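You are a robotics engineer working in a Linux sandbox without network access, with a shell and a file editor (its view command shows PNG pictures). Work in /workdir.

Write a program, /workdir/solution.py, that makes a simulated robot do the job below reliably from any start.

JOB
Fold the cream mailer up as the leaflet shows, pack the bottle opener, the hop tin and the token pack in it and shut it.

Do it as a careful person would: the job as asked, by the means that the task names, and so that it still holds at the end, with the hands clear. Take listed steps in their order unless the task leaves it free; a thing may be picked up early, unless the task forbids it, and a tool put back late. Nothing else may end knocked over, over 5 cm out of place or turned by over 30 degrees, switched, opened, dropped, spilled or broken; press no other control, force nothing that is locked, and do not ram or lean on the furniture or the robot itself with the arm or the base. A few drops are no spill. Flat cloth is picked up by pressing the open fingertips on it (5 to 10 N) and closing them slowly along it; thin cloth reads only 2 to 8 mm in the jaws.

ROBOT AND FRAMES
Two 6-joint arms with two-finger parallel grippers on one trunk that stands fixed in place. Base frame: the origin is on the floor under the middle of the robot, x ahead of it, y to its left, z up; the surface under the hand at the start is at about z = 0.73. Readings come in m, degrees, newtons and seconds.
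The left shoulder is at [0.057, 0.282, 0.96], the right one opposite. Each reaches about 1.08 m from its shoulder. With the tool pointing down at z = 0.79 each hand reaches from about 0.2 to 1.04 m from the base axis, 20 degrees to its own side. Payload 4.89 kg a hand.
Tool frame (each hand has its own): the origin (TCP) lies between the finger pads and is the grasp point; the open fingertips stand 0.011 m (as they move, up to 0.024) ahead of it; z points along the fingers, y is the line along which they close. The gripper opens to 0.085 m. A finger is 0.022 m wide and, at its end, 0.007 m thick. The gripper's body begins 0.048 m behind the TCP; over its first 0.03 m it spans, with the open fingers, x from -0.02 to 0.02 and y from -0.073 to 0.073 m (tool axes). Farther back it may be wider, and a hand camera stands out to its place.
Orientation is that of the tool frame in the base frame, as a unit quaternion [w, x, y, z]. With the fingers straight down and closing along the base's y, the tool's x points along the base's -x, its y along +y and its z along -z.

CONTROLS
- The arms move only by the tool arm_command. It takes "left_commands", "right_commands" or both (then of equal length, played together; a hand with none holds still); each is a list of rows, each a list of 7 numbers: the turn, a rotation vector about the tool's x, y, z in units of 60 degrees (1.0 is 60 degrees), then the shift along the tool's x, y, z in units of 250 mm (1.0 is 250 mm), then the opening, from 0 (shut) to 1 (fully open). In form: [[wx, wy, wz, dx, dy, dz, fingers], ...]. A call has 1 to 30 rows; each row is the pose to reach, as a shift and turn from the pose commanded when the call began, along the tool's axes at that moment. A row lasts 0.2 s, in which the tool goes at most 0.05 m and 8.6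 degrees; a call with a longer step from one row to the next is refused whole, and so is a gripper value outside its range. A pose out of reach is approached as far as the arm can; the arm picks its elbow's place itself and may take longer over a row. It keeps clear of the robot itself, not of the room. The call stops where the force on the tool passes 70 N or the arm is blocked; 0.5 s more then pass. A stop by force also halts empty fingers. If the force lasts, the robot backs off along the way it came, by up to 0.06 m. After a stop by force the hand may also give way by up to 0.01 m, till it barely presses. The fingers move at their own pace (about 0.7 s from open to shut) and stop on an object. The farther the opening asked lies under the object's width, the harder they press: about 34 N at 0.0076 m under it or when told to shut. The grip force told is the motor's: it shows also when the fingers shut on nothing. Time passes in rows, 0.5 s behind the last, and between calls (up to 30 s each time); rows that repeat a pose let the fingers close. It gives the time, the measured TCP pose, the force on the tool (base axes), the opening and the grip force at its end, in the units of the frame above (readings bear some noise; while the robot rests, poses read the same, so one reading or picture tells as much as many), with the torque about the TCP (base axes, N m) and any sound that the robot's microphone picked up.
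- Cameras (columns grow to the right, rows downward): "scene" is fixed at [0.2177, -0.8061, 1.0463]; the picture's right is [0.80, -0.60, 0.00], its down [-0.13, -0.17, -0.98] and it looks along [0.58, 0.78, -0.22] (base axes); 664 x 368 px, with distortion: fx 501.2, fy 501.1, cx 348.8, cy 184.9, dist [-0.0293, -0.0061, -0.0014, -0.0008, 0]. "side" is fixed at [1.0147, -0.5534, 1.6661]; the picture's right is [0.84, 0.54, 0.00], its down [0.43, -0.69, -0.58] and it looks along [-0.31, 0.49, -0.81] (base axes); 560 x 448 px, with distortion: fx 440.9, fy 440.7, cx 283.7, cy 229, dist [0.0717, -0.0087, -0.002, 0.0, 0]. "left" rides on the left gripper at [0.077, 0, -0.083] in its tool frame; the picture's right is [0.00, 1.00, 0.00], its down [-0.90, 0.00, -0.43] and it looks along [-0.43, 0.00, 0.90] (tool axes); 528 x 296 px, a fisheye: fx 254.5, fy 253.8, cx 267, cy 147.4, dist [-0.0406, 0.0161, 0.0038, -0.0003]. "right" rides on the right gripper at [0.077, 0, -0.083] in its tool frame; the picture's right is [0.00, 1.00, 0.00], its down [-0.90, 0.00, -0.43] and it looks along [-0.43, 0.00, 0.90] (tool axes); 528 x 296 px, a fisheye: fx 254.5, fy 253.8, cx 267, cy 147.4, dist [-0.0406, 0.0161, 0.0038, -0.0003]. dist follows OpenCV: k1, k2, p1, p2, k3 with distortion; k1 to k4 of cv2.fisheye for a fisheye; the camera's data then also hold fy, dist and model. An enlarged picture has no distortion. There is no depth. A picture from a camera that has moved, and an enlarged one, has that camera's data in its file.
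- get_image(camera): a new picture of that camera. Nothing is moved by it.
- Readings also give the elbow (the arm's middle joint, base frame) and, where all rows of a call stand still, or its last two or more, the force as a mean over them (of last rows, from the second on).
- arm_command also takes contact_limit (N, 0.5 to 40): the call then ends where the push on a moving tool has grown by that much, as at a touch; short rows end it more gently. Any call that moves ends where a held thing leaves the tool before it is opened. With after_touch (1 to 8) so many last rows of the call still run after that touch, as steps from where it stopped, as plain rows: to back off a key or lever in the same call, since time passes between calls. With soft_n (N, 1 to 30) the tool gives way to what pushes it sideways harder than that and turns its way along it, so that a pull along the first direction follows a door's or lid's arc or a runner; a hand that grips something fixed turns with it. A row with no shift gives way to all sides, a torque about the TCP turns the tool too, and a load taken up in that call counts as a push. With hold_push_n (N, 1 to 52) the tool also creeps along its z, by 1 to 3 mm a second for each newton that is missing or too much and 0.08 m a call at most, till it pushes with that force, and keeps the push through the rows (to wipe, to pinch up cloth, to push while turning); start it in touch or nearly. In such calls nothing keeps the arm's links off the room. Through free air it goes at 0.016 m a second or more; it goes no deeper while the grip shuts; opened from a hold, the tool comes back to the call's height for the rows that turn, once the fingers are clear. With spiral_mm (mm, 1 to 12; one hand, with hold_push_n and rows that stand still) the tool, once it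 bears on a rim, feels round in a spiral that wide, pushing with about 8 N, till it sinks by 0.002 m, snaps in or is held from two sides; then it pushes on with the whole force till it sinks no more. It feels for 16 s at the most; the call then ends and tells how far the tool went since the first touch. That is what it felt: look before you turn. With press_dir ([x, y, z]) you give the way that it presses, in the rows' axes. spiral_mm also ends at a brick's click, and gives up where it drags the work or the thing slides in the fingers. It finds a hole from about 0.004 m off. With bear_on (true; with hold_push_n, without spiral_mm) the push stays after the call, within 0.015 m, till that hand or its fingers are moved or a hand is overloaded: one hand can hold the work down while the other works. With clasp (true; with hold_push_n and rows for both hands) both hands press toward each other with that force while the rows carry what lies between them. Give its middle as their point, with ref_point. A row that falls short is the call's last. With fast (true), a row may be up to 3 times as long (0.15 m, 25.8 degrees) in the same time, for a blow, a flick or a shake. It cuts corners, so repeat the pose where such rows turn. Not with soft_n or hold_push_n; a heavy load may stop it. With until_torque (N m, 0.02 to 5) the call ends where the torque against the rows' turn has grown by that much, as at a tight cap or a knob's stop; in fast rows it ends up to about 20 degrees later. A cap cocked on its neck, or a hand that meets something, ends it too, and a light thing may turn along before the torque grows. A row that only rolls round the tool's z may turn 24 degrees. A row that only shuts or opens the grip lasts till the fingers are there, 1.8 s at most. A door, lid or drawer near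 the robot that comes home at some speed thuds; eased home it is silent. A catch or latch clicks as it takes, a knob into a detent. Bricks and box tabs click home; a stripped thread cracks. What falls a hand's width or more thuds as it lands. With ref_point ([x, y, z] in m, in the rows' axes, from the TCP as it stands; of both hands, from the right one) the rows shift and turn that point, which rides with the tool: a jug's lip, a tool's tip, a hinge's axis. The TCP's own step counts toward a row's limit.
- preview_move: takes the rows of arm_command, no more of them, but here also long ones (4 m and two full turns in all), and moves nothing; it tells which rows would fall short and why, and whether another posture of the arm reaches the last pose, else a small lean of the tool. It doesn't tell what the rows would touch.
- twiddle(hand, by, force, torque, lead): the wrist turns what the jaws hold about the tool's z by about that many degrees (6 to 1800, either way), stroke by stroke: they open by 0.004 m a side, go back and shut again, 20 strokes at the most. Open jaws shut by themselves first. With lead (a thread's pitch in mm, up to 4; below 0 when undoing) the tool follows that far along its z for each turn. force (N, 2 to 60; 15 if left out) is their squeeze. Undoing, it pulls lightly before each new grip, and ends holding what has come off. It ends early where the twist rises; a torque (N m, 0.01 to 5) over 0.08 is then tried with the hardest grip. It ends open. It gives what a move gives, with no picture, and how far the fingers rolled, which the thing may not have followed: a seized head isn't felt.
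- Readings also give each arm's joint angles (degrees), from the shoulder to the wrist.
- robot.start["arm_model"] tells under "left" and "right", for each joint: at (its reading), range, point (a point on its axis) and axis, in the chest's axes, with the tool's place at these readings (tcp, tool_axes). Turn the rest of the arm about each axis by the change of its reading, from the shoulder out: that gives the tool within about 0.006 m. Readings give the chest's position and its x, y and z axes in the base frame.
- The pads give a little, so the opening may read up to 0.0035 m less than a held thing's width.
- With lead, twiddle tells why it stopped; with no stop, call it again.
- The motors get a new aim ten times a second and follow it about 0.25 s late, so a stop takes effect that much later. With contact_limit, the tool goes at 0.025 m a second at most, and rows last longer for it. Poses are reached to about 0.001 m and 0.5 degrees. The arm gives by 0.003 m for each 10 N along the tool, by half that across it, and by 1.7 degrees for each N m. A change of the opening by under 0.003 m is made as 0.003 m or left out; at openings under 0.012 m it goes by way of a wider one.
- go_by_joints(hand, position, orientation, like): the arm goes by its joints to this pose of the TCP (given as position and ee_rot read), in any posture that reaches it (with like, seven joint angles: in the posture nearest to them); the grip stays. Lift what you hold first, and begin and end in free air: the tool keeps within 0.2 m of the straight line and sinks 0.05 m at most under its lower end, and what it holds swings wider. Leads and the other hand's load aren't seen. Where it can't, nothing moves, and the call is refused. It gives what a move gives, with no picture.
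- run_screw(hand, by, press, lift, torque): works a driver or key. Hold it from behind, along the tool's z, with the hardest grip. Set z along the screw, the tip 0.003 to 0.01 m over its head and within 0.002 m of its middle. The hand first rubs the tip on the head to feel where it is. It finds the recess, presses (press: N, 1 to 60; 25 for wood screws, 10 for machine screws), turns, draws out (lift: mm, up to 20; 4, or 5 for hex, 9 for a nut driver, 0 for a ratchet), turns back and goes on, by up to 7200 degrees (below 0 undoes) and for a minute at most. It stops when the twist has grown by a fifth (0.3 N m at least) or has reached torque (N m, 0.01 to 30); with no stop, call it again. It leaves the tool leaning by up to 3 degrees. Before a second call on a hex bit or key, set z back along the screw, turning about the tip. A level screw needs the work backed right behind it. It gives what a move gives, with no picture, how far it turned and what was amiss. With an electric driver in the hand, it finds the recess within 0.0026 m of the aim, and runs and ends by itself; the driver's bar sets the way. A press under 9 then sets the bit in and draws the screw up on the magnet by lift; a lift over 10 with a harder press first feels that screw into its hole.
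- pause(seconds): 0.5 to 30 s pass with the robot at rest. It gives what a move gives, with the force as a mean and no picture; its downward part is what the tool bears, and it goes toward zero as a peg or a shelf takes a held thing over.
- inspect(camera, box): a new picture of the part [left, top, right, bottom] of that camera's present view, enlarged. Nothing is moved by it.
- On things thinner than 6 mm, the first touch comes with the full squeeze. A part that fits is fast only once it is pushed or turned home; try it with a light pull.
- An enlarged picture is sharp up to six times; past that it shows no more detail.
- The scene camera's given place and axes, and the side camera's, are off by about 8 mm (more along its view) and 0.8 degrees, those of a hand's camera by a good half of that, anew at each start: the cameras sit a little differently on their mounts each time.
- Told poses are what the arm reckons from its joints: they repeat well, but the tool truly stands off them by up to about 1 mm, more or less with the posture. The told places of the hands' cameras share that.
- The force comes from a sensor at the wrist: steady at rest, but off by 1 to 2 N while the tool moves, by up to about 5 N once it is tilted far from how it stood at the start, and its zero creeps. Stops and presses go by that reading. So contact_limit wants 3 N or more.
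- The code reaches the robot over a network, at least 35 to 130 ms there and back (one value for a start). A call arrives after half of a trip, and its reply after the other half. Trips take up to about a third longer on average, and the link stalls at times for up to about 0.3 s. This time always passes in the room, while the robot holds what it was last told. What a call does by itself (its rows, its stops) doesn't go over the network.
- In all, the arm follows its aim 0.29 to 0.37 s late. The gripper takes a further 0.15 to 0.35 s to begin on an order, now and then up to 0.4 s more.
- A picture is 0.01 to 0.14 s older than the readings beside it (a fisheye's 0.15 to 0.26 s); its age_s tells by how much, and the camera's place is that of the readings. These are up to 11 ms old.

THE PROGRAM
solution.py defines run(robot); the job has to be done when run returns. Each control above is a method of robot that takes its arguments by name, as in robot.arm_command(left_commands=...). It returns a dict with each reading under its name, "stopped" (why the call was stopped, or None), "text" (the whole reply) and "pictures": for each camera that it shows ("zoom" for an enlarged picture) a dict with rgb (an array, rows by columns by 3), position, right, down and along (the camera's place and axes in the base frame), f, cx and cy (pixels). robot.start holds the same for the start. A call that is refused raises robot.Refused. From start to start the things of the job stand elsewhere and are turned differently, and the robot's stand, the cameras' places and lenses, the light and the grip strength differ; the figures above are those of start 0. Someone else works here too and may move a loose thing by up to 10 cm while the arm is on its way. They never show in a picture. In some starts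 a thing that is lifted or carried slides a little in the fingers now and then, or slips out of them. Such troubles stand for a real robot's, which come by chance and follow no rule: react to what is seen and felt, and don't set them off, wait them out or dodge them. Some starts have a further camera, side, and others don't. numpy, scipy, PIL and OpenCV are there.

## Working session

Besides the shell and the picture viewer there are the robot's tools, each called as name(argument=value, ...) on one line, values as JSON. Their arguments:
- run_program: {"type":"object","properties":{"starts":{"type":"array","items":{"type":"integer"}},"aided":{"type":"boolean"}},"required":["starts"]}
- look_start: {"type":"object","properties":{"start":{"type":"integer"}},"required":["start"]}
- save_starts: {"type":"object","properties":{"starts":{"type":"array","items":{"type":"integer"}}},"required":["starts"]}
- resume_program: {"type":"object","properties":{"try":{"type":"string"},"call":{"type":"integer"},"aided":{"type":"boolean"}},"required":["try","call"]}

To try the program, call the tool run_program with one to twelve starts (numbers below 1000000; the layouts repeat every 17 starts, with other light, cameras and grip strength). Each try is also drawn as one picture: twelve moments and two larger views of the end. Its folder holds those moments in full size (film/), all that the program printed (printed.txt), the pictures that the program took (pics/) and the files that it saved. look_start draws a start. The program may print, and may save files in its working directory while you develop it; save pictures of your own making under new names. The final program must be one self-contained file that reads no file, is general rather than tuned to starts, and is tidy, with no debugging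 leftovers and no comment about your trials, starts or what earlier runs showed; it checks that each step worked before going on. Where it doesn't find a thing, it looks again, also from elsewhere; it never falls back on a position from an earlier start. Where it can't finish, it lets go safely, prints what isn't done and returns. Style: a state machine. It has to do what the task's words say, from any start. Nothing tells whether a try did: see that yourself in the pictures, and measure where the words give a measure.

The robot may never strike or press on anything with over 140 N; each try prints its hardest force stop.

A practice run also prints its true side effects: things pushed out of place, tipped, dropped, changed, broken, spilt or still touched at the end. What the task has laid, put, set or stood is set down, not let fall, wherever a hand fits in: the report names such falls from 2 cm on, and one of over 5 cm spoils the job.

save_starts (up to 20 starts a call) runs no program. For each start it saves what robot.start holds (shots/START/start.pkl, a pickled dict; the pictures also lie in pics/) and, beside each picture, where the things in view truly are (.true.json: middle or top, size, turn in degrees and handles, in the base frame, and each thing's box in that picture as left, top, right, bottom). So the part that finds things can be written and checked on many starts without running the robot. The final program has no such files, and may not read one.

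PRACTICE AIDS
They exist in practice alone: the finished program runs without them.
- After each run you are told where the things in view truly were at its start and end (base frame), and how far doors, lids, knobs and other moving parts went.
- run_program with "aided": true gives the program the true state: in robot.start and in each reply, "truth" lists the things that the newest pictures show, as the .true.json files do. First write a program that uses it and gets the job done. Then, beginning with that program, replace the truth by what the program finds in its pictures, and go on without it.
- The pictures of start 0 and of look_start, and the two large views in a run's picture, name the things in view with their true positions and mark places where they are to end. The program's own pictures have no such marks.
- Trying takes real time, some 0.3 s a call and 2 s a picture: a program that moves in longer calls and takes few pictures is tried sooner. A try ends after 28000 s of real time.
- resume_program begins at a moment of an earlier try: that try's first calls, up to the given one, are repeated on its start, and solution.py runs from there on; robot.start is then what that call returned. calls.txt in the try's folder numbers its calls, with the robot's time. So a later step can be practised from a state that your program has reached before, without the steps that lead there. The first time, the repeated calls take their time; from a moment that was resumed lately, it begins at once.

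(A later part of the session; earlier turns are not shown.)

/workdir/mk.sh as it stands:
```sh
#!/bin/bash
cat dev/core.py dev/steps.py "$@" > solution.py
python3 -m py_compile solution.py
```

View /workdir/m.png

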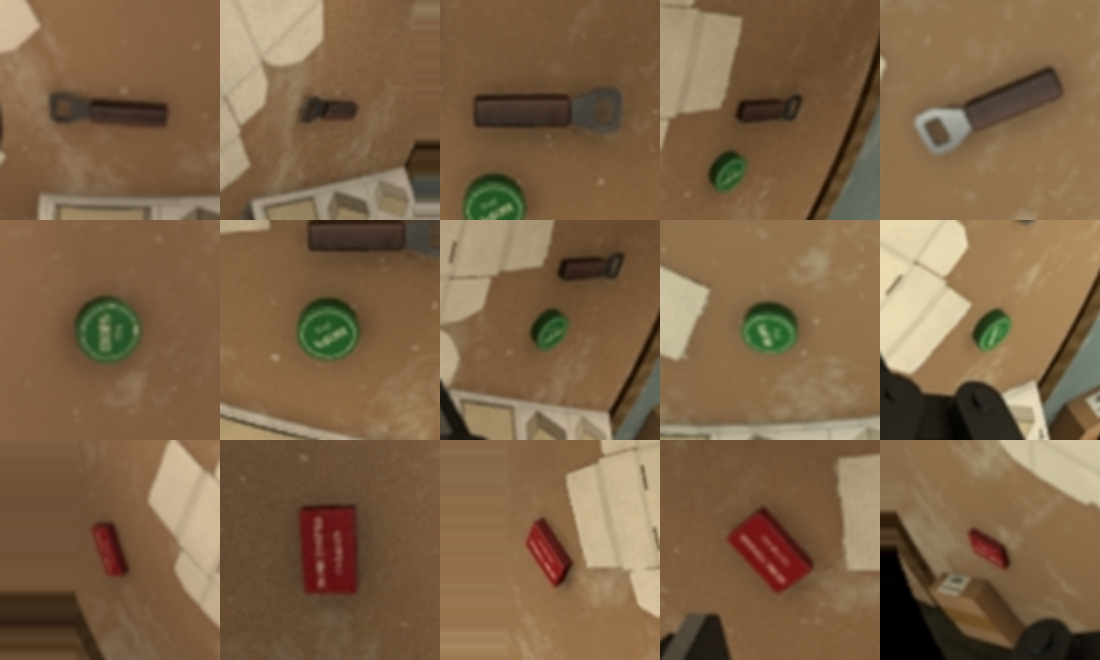

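```bash
cd /workdir && cat dev/core.py
```

```text
import re, numpy as np, cv2
from scipy.spatial.transform import Rotation as Rot
EX,EY,EZ=np.eye(3); DOWN=np.diag([-1.,1,-1]); TABLE=730.
HAND={1:'left',-1:'right'}
def unit(a): a=np.array(a,float); return a/np.linalg.norm(a)
def rv(axis,deg): return Rot.from_rotvec(np.array(axis,float)*np.radians(deg)).as_matrix()
def rz(d): return rv(EZ,d)
def ori(tx=0,ty=0,roll=0): return rv(EX,ty)@rv(EY,-tx)@DOWN@rz(roll)
def tipz(w): return np.sqrt(57.5**2-(w/2-5.7)**2)-34.5
def tool(P,R,w=0,loc=(0,0,0)): return (np.array(P,float)-R@(np.array(loc,float)+[0,0,tipz(w)]),R,w)
def touch(P,n,R,w=0,gap=0):
    n=unit(n); d=11*abs(R[:,0]@n)+(w/2+7.5)*abs(R[:,1]@n)
    return tool(np.array(P,float)+(d+gap)*n,R,w)
def shift(pose,d,w=None): return (pose[0]+np.array(d,float),pose[1],pose[2] if w is None else w)
def proj(p,P):
    d=np.asarray(P,float)/1000-p['position']; x=d@p['right'];y=d@p['down'];z=d@p['along']
    if p.get('model')=='fisheye':
        r=np.hypot(x,y)+1e-12;t=np.arctan2(r,z);k=p['dist'];td=t*(1+k[0]*t**2+k[1]*t**4+k[2]*t**6+k[3]*t**8)
        return np.stack([p['f']*td*x/r+p['cx'],p['fy']*td*y/r+p['cy']],-1)
    x=x/z;y=y/z
    if 'dist' in p:
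        k=p['dist'];r2=x*x+y*y;s=1+k[0]*r2+k[1]*r2**2+k[4]*r2**3
        x,y=x*s+2*k[2]*x*y+k[3]*(r2+2*x*x),y*s+k[2]*(r2+2*y*y)+2*k[3]*x*y
    return np.stack([p['f']*x+p['cx'],p.get('fy',p['f'])*y+p['cy']],-1)
PANELS={'F':('base',(-61.6,0),EY),'B':('base',(61.6,0),-EY),'lid':('B',(124.5,0),-EY),'flap':('lid',(244,0),-EY)}
for s,k in((1,'L'),(-1,'R')):
    for n,par,y in(('eF','F',100),('eB','B',100),('o','base',103.2),('t','o'+k,166.3),('i','t'+k,173.2),('w','lid',92)): PANELS[n+k]=(par,(0,y*s),EX*s)
SIDE={1:'L',-1:'R'}
def panel(A,n):
    if n=='base': return np.eye(3),np.zeros(3)
    par,piv,ax=PANELS[n]; R0,t0=panel(A,par); R=rv(ax,A.get(n,0)); piv=np.array([*piv,1.5])
    return R0@R,t0+R0@(piv-R@piv)
def at(A,n,x,y,z=1.5): R,t=panel(A,n); return R@np.array([x,y,z],float)+t
def push(A,n,x,y,R,w=0,gap=0): return touch(at(A,n,x,y,0),-panel(A,n)[0][:,2],R,w,gap)
class Box:
    def __init__(s,x,y,yaw): s.x,s.y,s.yaw=x,y,yaw; s.o=np.array([x,y,TABLE]); s.M=rz(yaw)
    def pt(s,P): return np.asarray(P,float)@s.M.T+s.o
    def __call__(s,pose): return (s.pt(pose[0]),s.M@pose[1],pose[2])
    def __repr__(s): return 'Box(%.1f,%.1f,%.1f)'%(s.x,s.y,s.yaw)
class Halt(Exception): pass
class Rig:
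    def __init__(s,robot):
        s.r=robot; s.cmd={}; s.loose=set(); s.T={}; s.n=0; s.cams={}; s.take(robot.start)
        for h in HAND: s.cmd[h]=(s.pos(h),s.rot(h),0 if s.gap(h)<6 else min(85,s.gap(h))); s.loose.add(h)
    def take(s,r):
        if 'left_position' in r: s.last=r
        for t in r.get('truth',[]): s.T[t['name'].replace('cream mailer ','')]=dict(t,n=s.n)
        for c,p in r.get('pictures',{}).items(): s.cams[c]=p
        return r
    def pos(s,h): return np.array(s.last[HAND[h]+'_position'],float)*1000
    def rot(s,h): q=s.last[HAND[h]+'_ee_rot']; return Rot.from_quat([*q[1:],q[0]]).as_matrix()
    def force(s,h): return np.array(s.last[HAND[h]+'_contact_force'],float)
    def gap(s,h): return s.last[HAND[h]+'_opening']*1000
    def go(s,paths,step=48,turn=8.3,again=4,**kw):
        n=max(len(v) for v in paths.values()); cur={h:s.cmd[h] for h in paths}; rows={h:[] for h in paths}
        for i in range(n):
            to={h:v[min(i,len(v)-1)] for h,v in paths.items()}
            w={h:Rot.from_matrix(cur[h][1].T@to[h][1]).as_rotvec() for h in paths}
            m=int(np.ceil(max(1,*(np.linalg.norm(to[h][0]-cur[h][0])/step for h in paths),*(np.degrees(np.linalg.norm(w[h]))/turn for h in paths))-1e-6))
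            for h in paths: rows[h]+=[(cur[h][0]+(to[h][0]-cur[h][0])*k/m,cur[h][1]@Rot.from_rotvec(w[h]*k/m).as_matrix(),to[h][2]) for k in range(1,m+1)]
            cur=to
        for i in range(0,len(rows[h]),30):
            a=dict(kw)
            for h,v in rows.items():
                p0,R0,_=s.cmd[h]
                a[HAND[h]+'_commands']=[[*map(float,np.degrees(Rot.from_matrix(R0.T@R).as_rotvec())/60),*map(float,R0.T@(p-p0)/250),float(w/85)] for p,R,w in v[i:i+30]]
            s.n+=1; r=s.take(s.r.arm_command(**a)); short='out of reach' in r['text']
            for h,v in rows.items():
                s.cmd[h]=v[i:i+30][-1]
                lost=r['stopped'] or short or 'hold_push_n' in kw or 'soft_n' in kw
                if lost or h in s.loose: s.cmd[h]=(s.pos(h),s.rot(h),s.cmd[h][2]); s.loose.discard(h)
                if lost: s.loose.add(h)
            for k in r:
                if k!='text' and ('reach' in k or 'clear' in k or 'sound' in k or 'heard' in k or 'microphone' in k): log('  !!',k,r[k])
            if 'click' in r['text'] or 'thud' in r['text']: log('  >>',[l for l in r['text'].split('\n') if 'click' in l or 'thud' in l])
            if r['stopped']:
                s.loose|=set(HAND); log('  stop:',r['stopped'][:110])
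                if 'left the tool' in r['stopped'] and again>0:
                    k=i+int(re.search(r'row (\d+)',r['stopped']).group(1))-1 if 'row ' in r['stopped'] else len(rows[h])-1
                    return s.go({h:v[k:] for h,v in rows.items()},step,turn,again-1,**kw)
                if 'contact_limit' not in kw: raise Halt(r['stopped'])
                break
        return r
    def wait(s,t): s.n+=1; return s.take(s.r.pause(seconds=t))
    def bear(s,h,n=18):
        return s.go({h:[s.cmd[h]]*2},hold_push_n=n,bear_on=True,press_dir=list(map(float,s.cmd[h][1].T@-EZ)))
    def zoom(s,cam,P,half,name=None):
        if cam not in s.cams: s.n+=1; s.take(s.r.get_image(camera=cam))
        p=s.cams[cam]; u=proj(p,P); H,W=p['rgb'].shape[:2]
        w=half*p['f']/np.linalg.norm(np.array(P)-p['position']*1000); hh=w*H/W
        box=[int(max(0,u[0]-w)),int(max(0,u[1]-hh)),int(min(W,u[0]+w)),int(min(H,u[1]+hh))]
        s.n+=1; r=s.take(s.r.inspect(camera=cam,box=box))
        if name: cv2.imwrite('z_%03d_%s.png'%(s.n,name),r['pictures']['zoom']['rgb'][...,::-1])
        return r['pictures']['zoom']
# ---- dev only
import builtins
np.set_printoptions(precision=1,suppress=True,linewidth=200)
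_LOG=open('log.txt','w') if not __import__('os').path.exists('mk.sh') else __import__('sys').stdout
def log(*a): builtins.print(*a,file=_LOG,flush=True)
TN={'front wall':'F','back wall':'B','lid':'lid','tuck flap':'flap'}
for s,k in(('left','L'),('right','R')): TN.update({s+' front ear':'eF'+k,s+' back ear':'eB'+k,s+' outer wall':'o'+k,s+' wall top':'t'+k,s+' inner wall':'i'+k,s+' lid wing':'w'+k})
def angles(g): return {v:g.T[k]['now'] for k,v in TN.items() if k in g.T}
def true_box(g):
    t=g.T['cream mailer']; c=np.array(t['centre'])*1000; yaw=t['yaw']+90
    P=[];Q=[]
    for k,v in TN.items():
        if k in g.T and g.T[k]['n']==t['n']:
            A=angles(g); par,piv,ax=PANELS[v]; pv={'eF':-93,'eB':93,'w':182}.get(v[:-1],0) if piv[0]==0 else piv[0]
            if v[0] in 'oti' or v in('F','B'): P.append(at(A,par,pv,piv[1])[:2]); Q.append(np.array(g.T[k]['pivot'][:2])*1000)
    if len(P)>=3 and t['tilt']<2:
        P=np.array([[0,0]]+P);Q=np.array([c[:2]]+Q); a=P-P.mean(0); b=Q-Q.mean(0)
        y=np.degrees(np.arctan2((a[:,0]*b[:,1]-a[:,1]*b[:,0]).sum(),(a*b).sum())); yaw=yaw+np.clip((y-yaw+180)%360-180,-.5,.5)
        c=Q.mean(0)-rz(yaw)[:2,:2]@P.mean(0)
    return Box(c[0],c[1],(yaw+180)%360-180)
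def rep(g,tag,keys=None):
    t=g.T.get('cream mailer',{}); old=getattr(g,'old',{}); A=angles(g)
    ch=' '.join('%s=%.0f'%(k,v) for k,v in A.items() if abs(v-old.get(k,0))>=1.5 or (keys and k in keys.split()))
    g.old={k:(v if abs(v-old.get(k,0))>=1.5 else old.get(k,0)) for k,v in A.items()}
    log('%d t%.0f %s | %s | c%s y%s t%s | L%s R%s o%.1f/%.1f'%(g.n,g.last['clock'],tag,ch,(np.array(t.get('centre',[0]))*1000).astype(int),t.get('yaw',0)+90,t.get('tilt'),np.round(g.force(1)).astype(int),np.round(g.force(-1)).astype(int),g.gap(1),g.gap(-1)))
def main(robot,f):
    g=Rig(robot); g.key=int(__import__('os').getcwd().split('start')[-1])
    try: f(g)
    except Halt as e: log('HALT',e); rep(g,'halt'); g.zoom('scene',true_box(g).pt((0,0,60)),220,'halt')
    log(angles(g))
```

```bash
cd /workdir && cat dev/steps.py && cat dev/e20.py && cat mk.sh
```

```text
def snap(g,b,name,cam='scene',z=50,half=240): g.zoom(cam,b.pt((20,0,z)),half,name)
def pic(g,cam,name):
    g.n+=1; r=g.take(g.r.get_image(camera=cam)); cv2.imwrite('z_%03d_%s.png'%(g.n,name),r['pictures'][cam]['rgb'][...,::-1])
def cage(g,a,b):
    def pose(B,s,gap,z): return B(tool((-s*(74.5+gap),s*(164.5+gap),z),DOWN))
    g.go({s:[pose(a,s,4,60),pose(a,s,4,6)] for s in HAND})
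    g.go({s:[pose(a,s,4,0),pose(a,s,0.5,0)] for s in HAND},step=8); rep(g,'caged')
    n=int(max(np.hypot(b.x-a.x,b.y-a.y)/25,abs(b.yaw-a.yaw)/6))+1
    mid=[Box(a.x+(b.x-a.x)*k/n,a.y+(b.y-a.y)*k/n,a.yaw+(b.yaw-a.yaw)*k/n) for k in range(1,n+1)]
    g.go({s:[pose(m,s,0.5,0) for m in mid]+[pose(b,s,0.5,0)] for s in HAND}); rep(g,'moved')
    g.go({s:[pose(b,s,3,1),pose(b,s,3,60)] for s in HAND}); rep(g,'up')
def hold(x,y,R,z=0): return touch((x,y,3+z),EZ,R)
def ramp(P,R,s=20):
    """the narrow side of the shut fingers (tool -x) carries point P, s mm above the tip"""
    return tool(P,R,0,(-11,0,-s))
def front_wall(g,b):
    RH=ori(0,-28); RP=ori(20,10); Y=-30; RC=ori(22,20)
    edge=lambda th: at({'F':th},'F',-124.5,Y,0)
    g.go({1:[b(hold(18,10,RH,60)),b(hold(18,10,RH,3))],-1:[b(shift(ramp(edge(0),RP),(-25,0,90))),b(shift(ramp(edge(0),RP),(-10,0,0)))]})
    g.bear(1,22); rep(g,'hold')
    g.go({-1:[b(shift(ramp(edge(0),RP),(0,0,-12)))]+[b(ramp(edge(t),RP)) for t in(0,10,20,30)]},step=10); rep(g,'F30','F')
    g.go({-1:[b(ramp(edge(t),RP)) for t in(40,50,60,70)]+[b(push({'F':t},'F',-108,Y,ori(20+(t-80)/20,10+(t-80)/4))) for t in(80,90,100,110,120)]+[b(push({'F':t},'F',-108,Y,RC)) for t in(128,135,141,146,146)]}); rep(g,'F146','F eFL')
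    g.wait(12); rep(g,'dwell','F eFL')
    g.go({-1:[b(push({'F':t},'F',-108,Y,RC)) for t in(130,110,90,70)]+[b(shift(push({'F':70},'F',-108,Y,RC),(-10,-40,60)))]}); rep(g,'rel','F eFL')
    g.go({1:[b(hold(18,10,RH,100))]}); rep(g,'free','F')
def pinch(s,th,w,y=0,r=30,z=0,lean=0):
    """grip on the front wall standing at th degrees, tip r mm from its crease"""
    R=rv(EY,th-90)@ori(0,-s*lean,s*90)
    return tool(at({'F':th},'F',-61.6-r,y)+[0,0,z],R,3)[:2]+(w,)
def turned(pose,R,c,d=0): return (R@(pose[0]-c)+c+d,R@pose[1],pose[2])
def back_wall(g,b,F=82,deep=158,dwell=14):
    RP=rz(18)@ori(0,58,90); X=268
    onto=lambda P,s=22: tool(P,RP,0,(11,-7.5,-s))
    under=lambda th: onto(at({'B':th-5,'lid':7},'flap',X-4,-88,0))
    low=touch((X-8,-62,2),EZ,RP); P=lambda th,w=0: pinch(1,th,w,25)
    g.go({1:[b(shift(P(F,30),(-10,0,70))),b(P(F,30))],-1:[b(shift(low,(0,-100,120))),b(shift(low,(0,-100,5)))]})
    g.go({1:[b(P(F))]}); rep(g,'pinch','F')
    g.go({1:[b(turned(P(F-15),rv(EX,-14),np.array([0,200,0.])))]},step=30,turn=5); rep(g,'lifted','F B')
    g.go({-1:[b(low)]},step=25); rep(g,'under')
    g.go({1:[b(shift(P(F-5),(0,0,1)))],-1:[b(under(11))]},step=25,turn=5); rep(g,'down','F B')
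    RH=ori(5,-28)
    g.go({1:[b(P(F-5,30))]})
    g.go({1:[b(shift(P(F,30),(-10,0,60))),b(hold(5,0,RH,75)),b(hold(5,0,RH,8))]}); rep(g,'open','F B')
    g.bear(1,20)
    g.go({-1:[b(under(t)) for t in range(15,91,5)]}); rep(g,'B90','B lid flap')
    g.go({-1:[b(under(t)) for t in range(80,39,-10)]})
    H=lambda z: hold(-15,170,ori(0,-30),z)
    g.go({1:[b(hold(5,0,RH,20)),b(H(20)),b(H(3))]}); g.bear(1,30)
    RV=ori(-10,15,90); RM=rz(25)@ori(0,45,90)
    g.go({-1:[b(under(t)) for t in range(50,101,10)]+[b(push({'B':t},'flap',X,-66,RP)) for t in(112,120,126)]})
    g.go({-1:[b(push({'B':126},'lid',190,-40,RM)),b(push({'B':126},'B',110,-10,RV))]},step=30); rep(g,'slid','B lid')
    g.go({-1:[b(push({'B':t},'B',110,-10,RV)) for t in(134,140,145,150,154,158,deep,deep)]}); rep(g,'deep','B eBL')
    for k in range(int(dwell//14)): g.wait(14); rep(g,'dwell','B eBL')
    g.go({-1:[b(push({'B':t},'B',110,-10,RV)) for t in(135,115)]+[b(tool((150,-10,60),RV))]},step=30); rep(g,'rel','B lid eBL eBR')
    g.go({-1:[b(tool((150,-225,110),RV))],1:[b(H(110))]})
def ear_path(s,f,W):
    """s side, f -1 front / +1 back"""
    wall='B' if f>0 else 'F'; n='e'+wall+SIDE[s]
    if f<0: P=lambda th,gap=0: push({wall:W,n:th},n,-97,s*140,ori(18-th/6,-50*s),gap=gap)
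    else: P=lambda th,gap=0: push({wall:W,n:th},n,97,s*np.interp(th,[30,70],[146,140]),ori(np.interp(th,[-35,0,40,146],[-10,3,20,12]),-55*s),gap=gap)
    return n,P
def grab(g,b,h,F=82,other=None):
    y=45*h; paths={h:[b(pinch(h,F,30,y,z=75)),b(pinch(h,F,30,y))]}
    if other: paths[-h]=other
    g.go(paths); g.go({h:[b(pinch(h,F,0,y))]}); g.go({h:[b(pinch(h,88,0,y))]}); rep(g,'pinch','F')
def drop(g,b,h,other=None):
    y=45*h; g.go({h:[b(pinch(h,88,30,y))]}); paths={h:[b(pinch(h,88,30,y,z=85))]}
    if other: paths[-h]=other
    g.go(paths)
def ears(g,b,s,B=85):
    for f in(-1,1):
        n,P=ear_path(s,f,B if f>0 else 88); t0=-58 if f>0 else -20
        g.go({s:[b(shift(P(t0,6),(0,45*s,0))),b(P(t0,6))]+[b(P(t)) for t in(t0/2,0,15,30,50,70,90,110,125,138,146+3*f+3,146+3*f+3)]})
        g.wait(3)
        g.go({s:[b(P(t)) for t in(130,110,90,70)]+[b(shift(P(70),(0,75*s,0)))]}); rep(g,'rel',n+' F B')
def ear_start(b,s):
    n,P=ear_path(s,-1,88); return [b(shift(P(-25,6),(0,60*s,90))),b(shift(P(-25,6),(0,45*s,0)))]
def side_paths(s):
    k=SIDE[s]; X=-10; R=ori(0,-45*s)
    under=lambda th,up=24: tool(at({'o'+k:th},'i'+k,X,234*s,0),R,0,(0,-14.5*s,-up))
    def roll(phi,lean,w=None):
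        t=min(95,phi*0.8); A={'o'+k:90,'t'+k:t,'i'+k:phi-t}; P=at(A,'i'+k,X,213*s,0); Rr=ori(0,-lean*s)
        if w is None: w=(105.5-abs(P[1]))/np.cos(np.radians(lean))
        return tool(P,Rr,w,(0,-s*w/2,0))
    return k,X,R,under,roll
def side_wall(g,b,s,first,nudge=False):
    k,X,R,under,roll=side_paths(s); keys='B o%s t%s i%s'%((k,)*3); y=-45*s
    low=touch((X,226*s,2),EZ,R)
    if nudge:
        RN=ori(-10,-45*s); N=lambda th: push({'B':th},'w'+k,200,130*s,RN)
        g.go({s:[b(shift(N(68),(0,45*s,0))),b(N(68)),b(N(80)),b(N(86)),b(N(91)),b(N(91))]}); rep(g,'nudge','B lid')
        g.go({s:[b(N(80)),b(shift(N(80),(0,60*s,0))),b(shift(low,(0,35*s,110)))]}); rep(g,'nudged','B lid')
    lifted=turned(pinch(-s,80 if first else 88,0,y),rv(EX,s*(6 if first else 7)),np.array([0,-s*(200 if first else 103),0.]))
    g.go({s:[b(shift(low,(0,35*s,60))),b(shift(low,(0,30*s,0)))],-s:[b(lifted)]},turn=6)
    g.go({s:[b(low)]},step=15)
    g.go({-s:[b(pinch(-s,89,0,y,z=0))],s:[b(under(17))]},step=20,turn=4)
    g.go({s:[b(under(t)) for t in(25,35,45)]+[b(push({'o'+k:t},'i'+k,X,213*s,R)) for t in(55,65,75,85,90)]+[b(push({'o'+k:90,'t'+k:t},'i'+k,X,213*s,R)) for t in(15,30)]}); rep(g,'phi30',keys)
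    g.go({s:[b(roll(30,45,50))]*3+[b(roll(phi,lean,50)) for phi,lean in((45,42),(60,38),(75,32),(90,25),(102,18),(115,12))]}); rep(g,'phi115',keys)
    for phi,lean in((135,0),(150,0),(165,0),(180,0)):
        g.go({s:[b(roll(phi,lean))]*2}); rep(g,'phi%d'%phi,keys)
        if np.linalg.norm(g.force(s))>30: raise Halt('jam')
    p=roll(180,0); g.go({s:[b(shift(p,(0,0,0),0))]}); rep(g,'squeeze',keys)
    for dz in(5,10):
        g.go({s:[b(shift(p,(0,0,-dz),0))]*2}); rep(g,'press',keys)
    g.go({s:[b(shift(p,(0,0,-3),0))]})
    g.go({s:[b(shift(p,(0,0,0),30))]}); rep(g,'open',keys)
    g.go({s:[b(shift(p,(0,0,80),30))]}); rep(g,'up',keys); pic(g,HAND[s],'up')
def job(g):
    v=g.key//17
    a=true_box(g); b=Box(490+92,60,0)
    cage(g,a,b); pic(g,'scene','caged'); b=true_box(g)
    front_wall(g,b); pic(g,'scene','F'); b=true_box(g)
    back_wall(g,b,82,(163,160,166)[v],14); snap(g,b,'B'); b=true_box(g); log(b)
    grab(g,b,1,other=[b(tool((0,-260,130),ori(10,45)))]+ear_start(b,-1)); ears(g,b,-1,angles(g)['B'])
    drop(g,b,1,[b(tool((0,-230,150),ori(0,20)))]); snap(g,b,'earsR'); b=true_box(g)
    g.go({1:[b(tool((-60,200,150),ori(10,-45)))]})
    grab(g,b,-1,other=ear_start(b,1)); ears(g,b,1,angles(g)['B']); snap(g,b,'earsL'); b=true_box(g); log(b)
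    side_wall(g,b,1,True,True); snap(g,b,'sideL')
    drop(g,b,-1); g.go({-1:[b(tool((-60,-200,150),ori(10,45)))]}); snap(g,b,'sideL'); b=true_box(g); log(b)
    grab(g,b,1,88); side_wall(g,b,-1,False); drop(g,b,1); snap(g,b,'sideR'); rep(g,'end')
def run(robot): main(robot,job)
#!/bin/bash
cat dev/core.py dev/steps.py "$@" > solution.py
python3 -m py_compile solution.py
```

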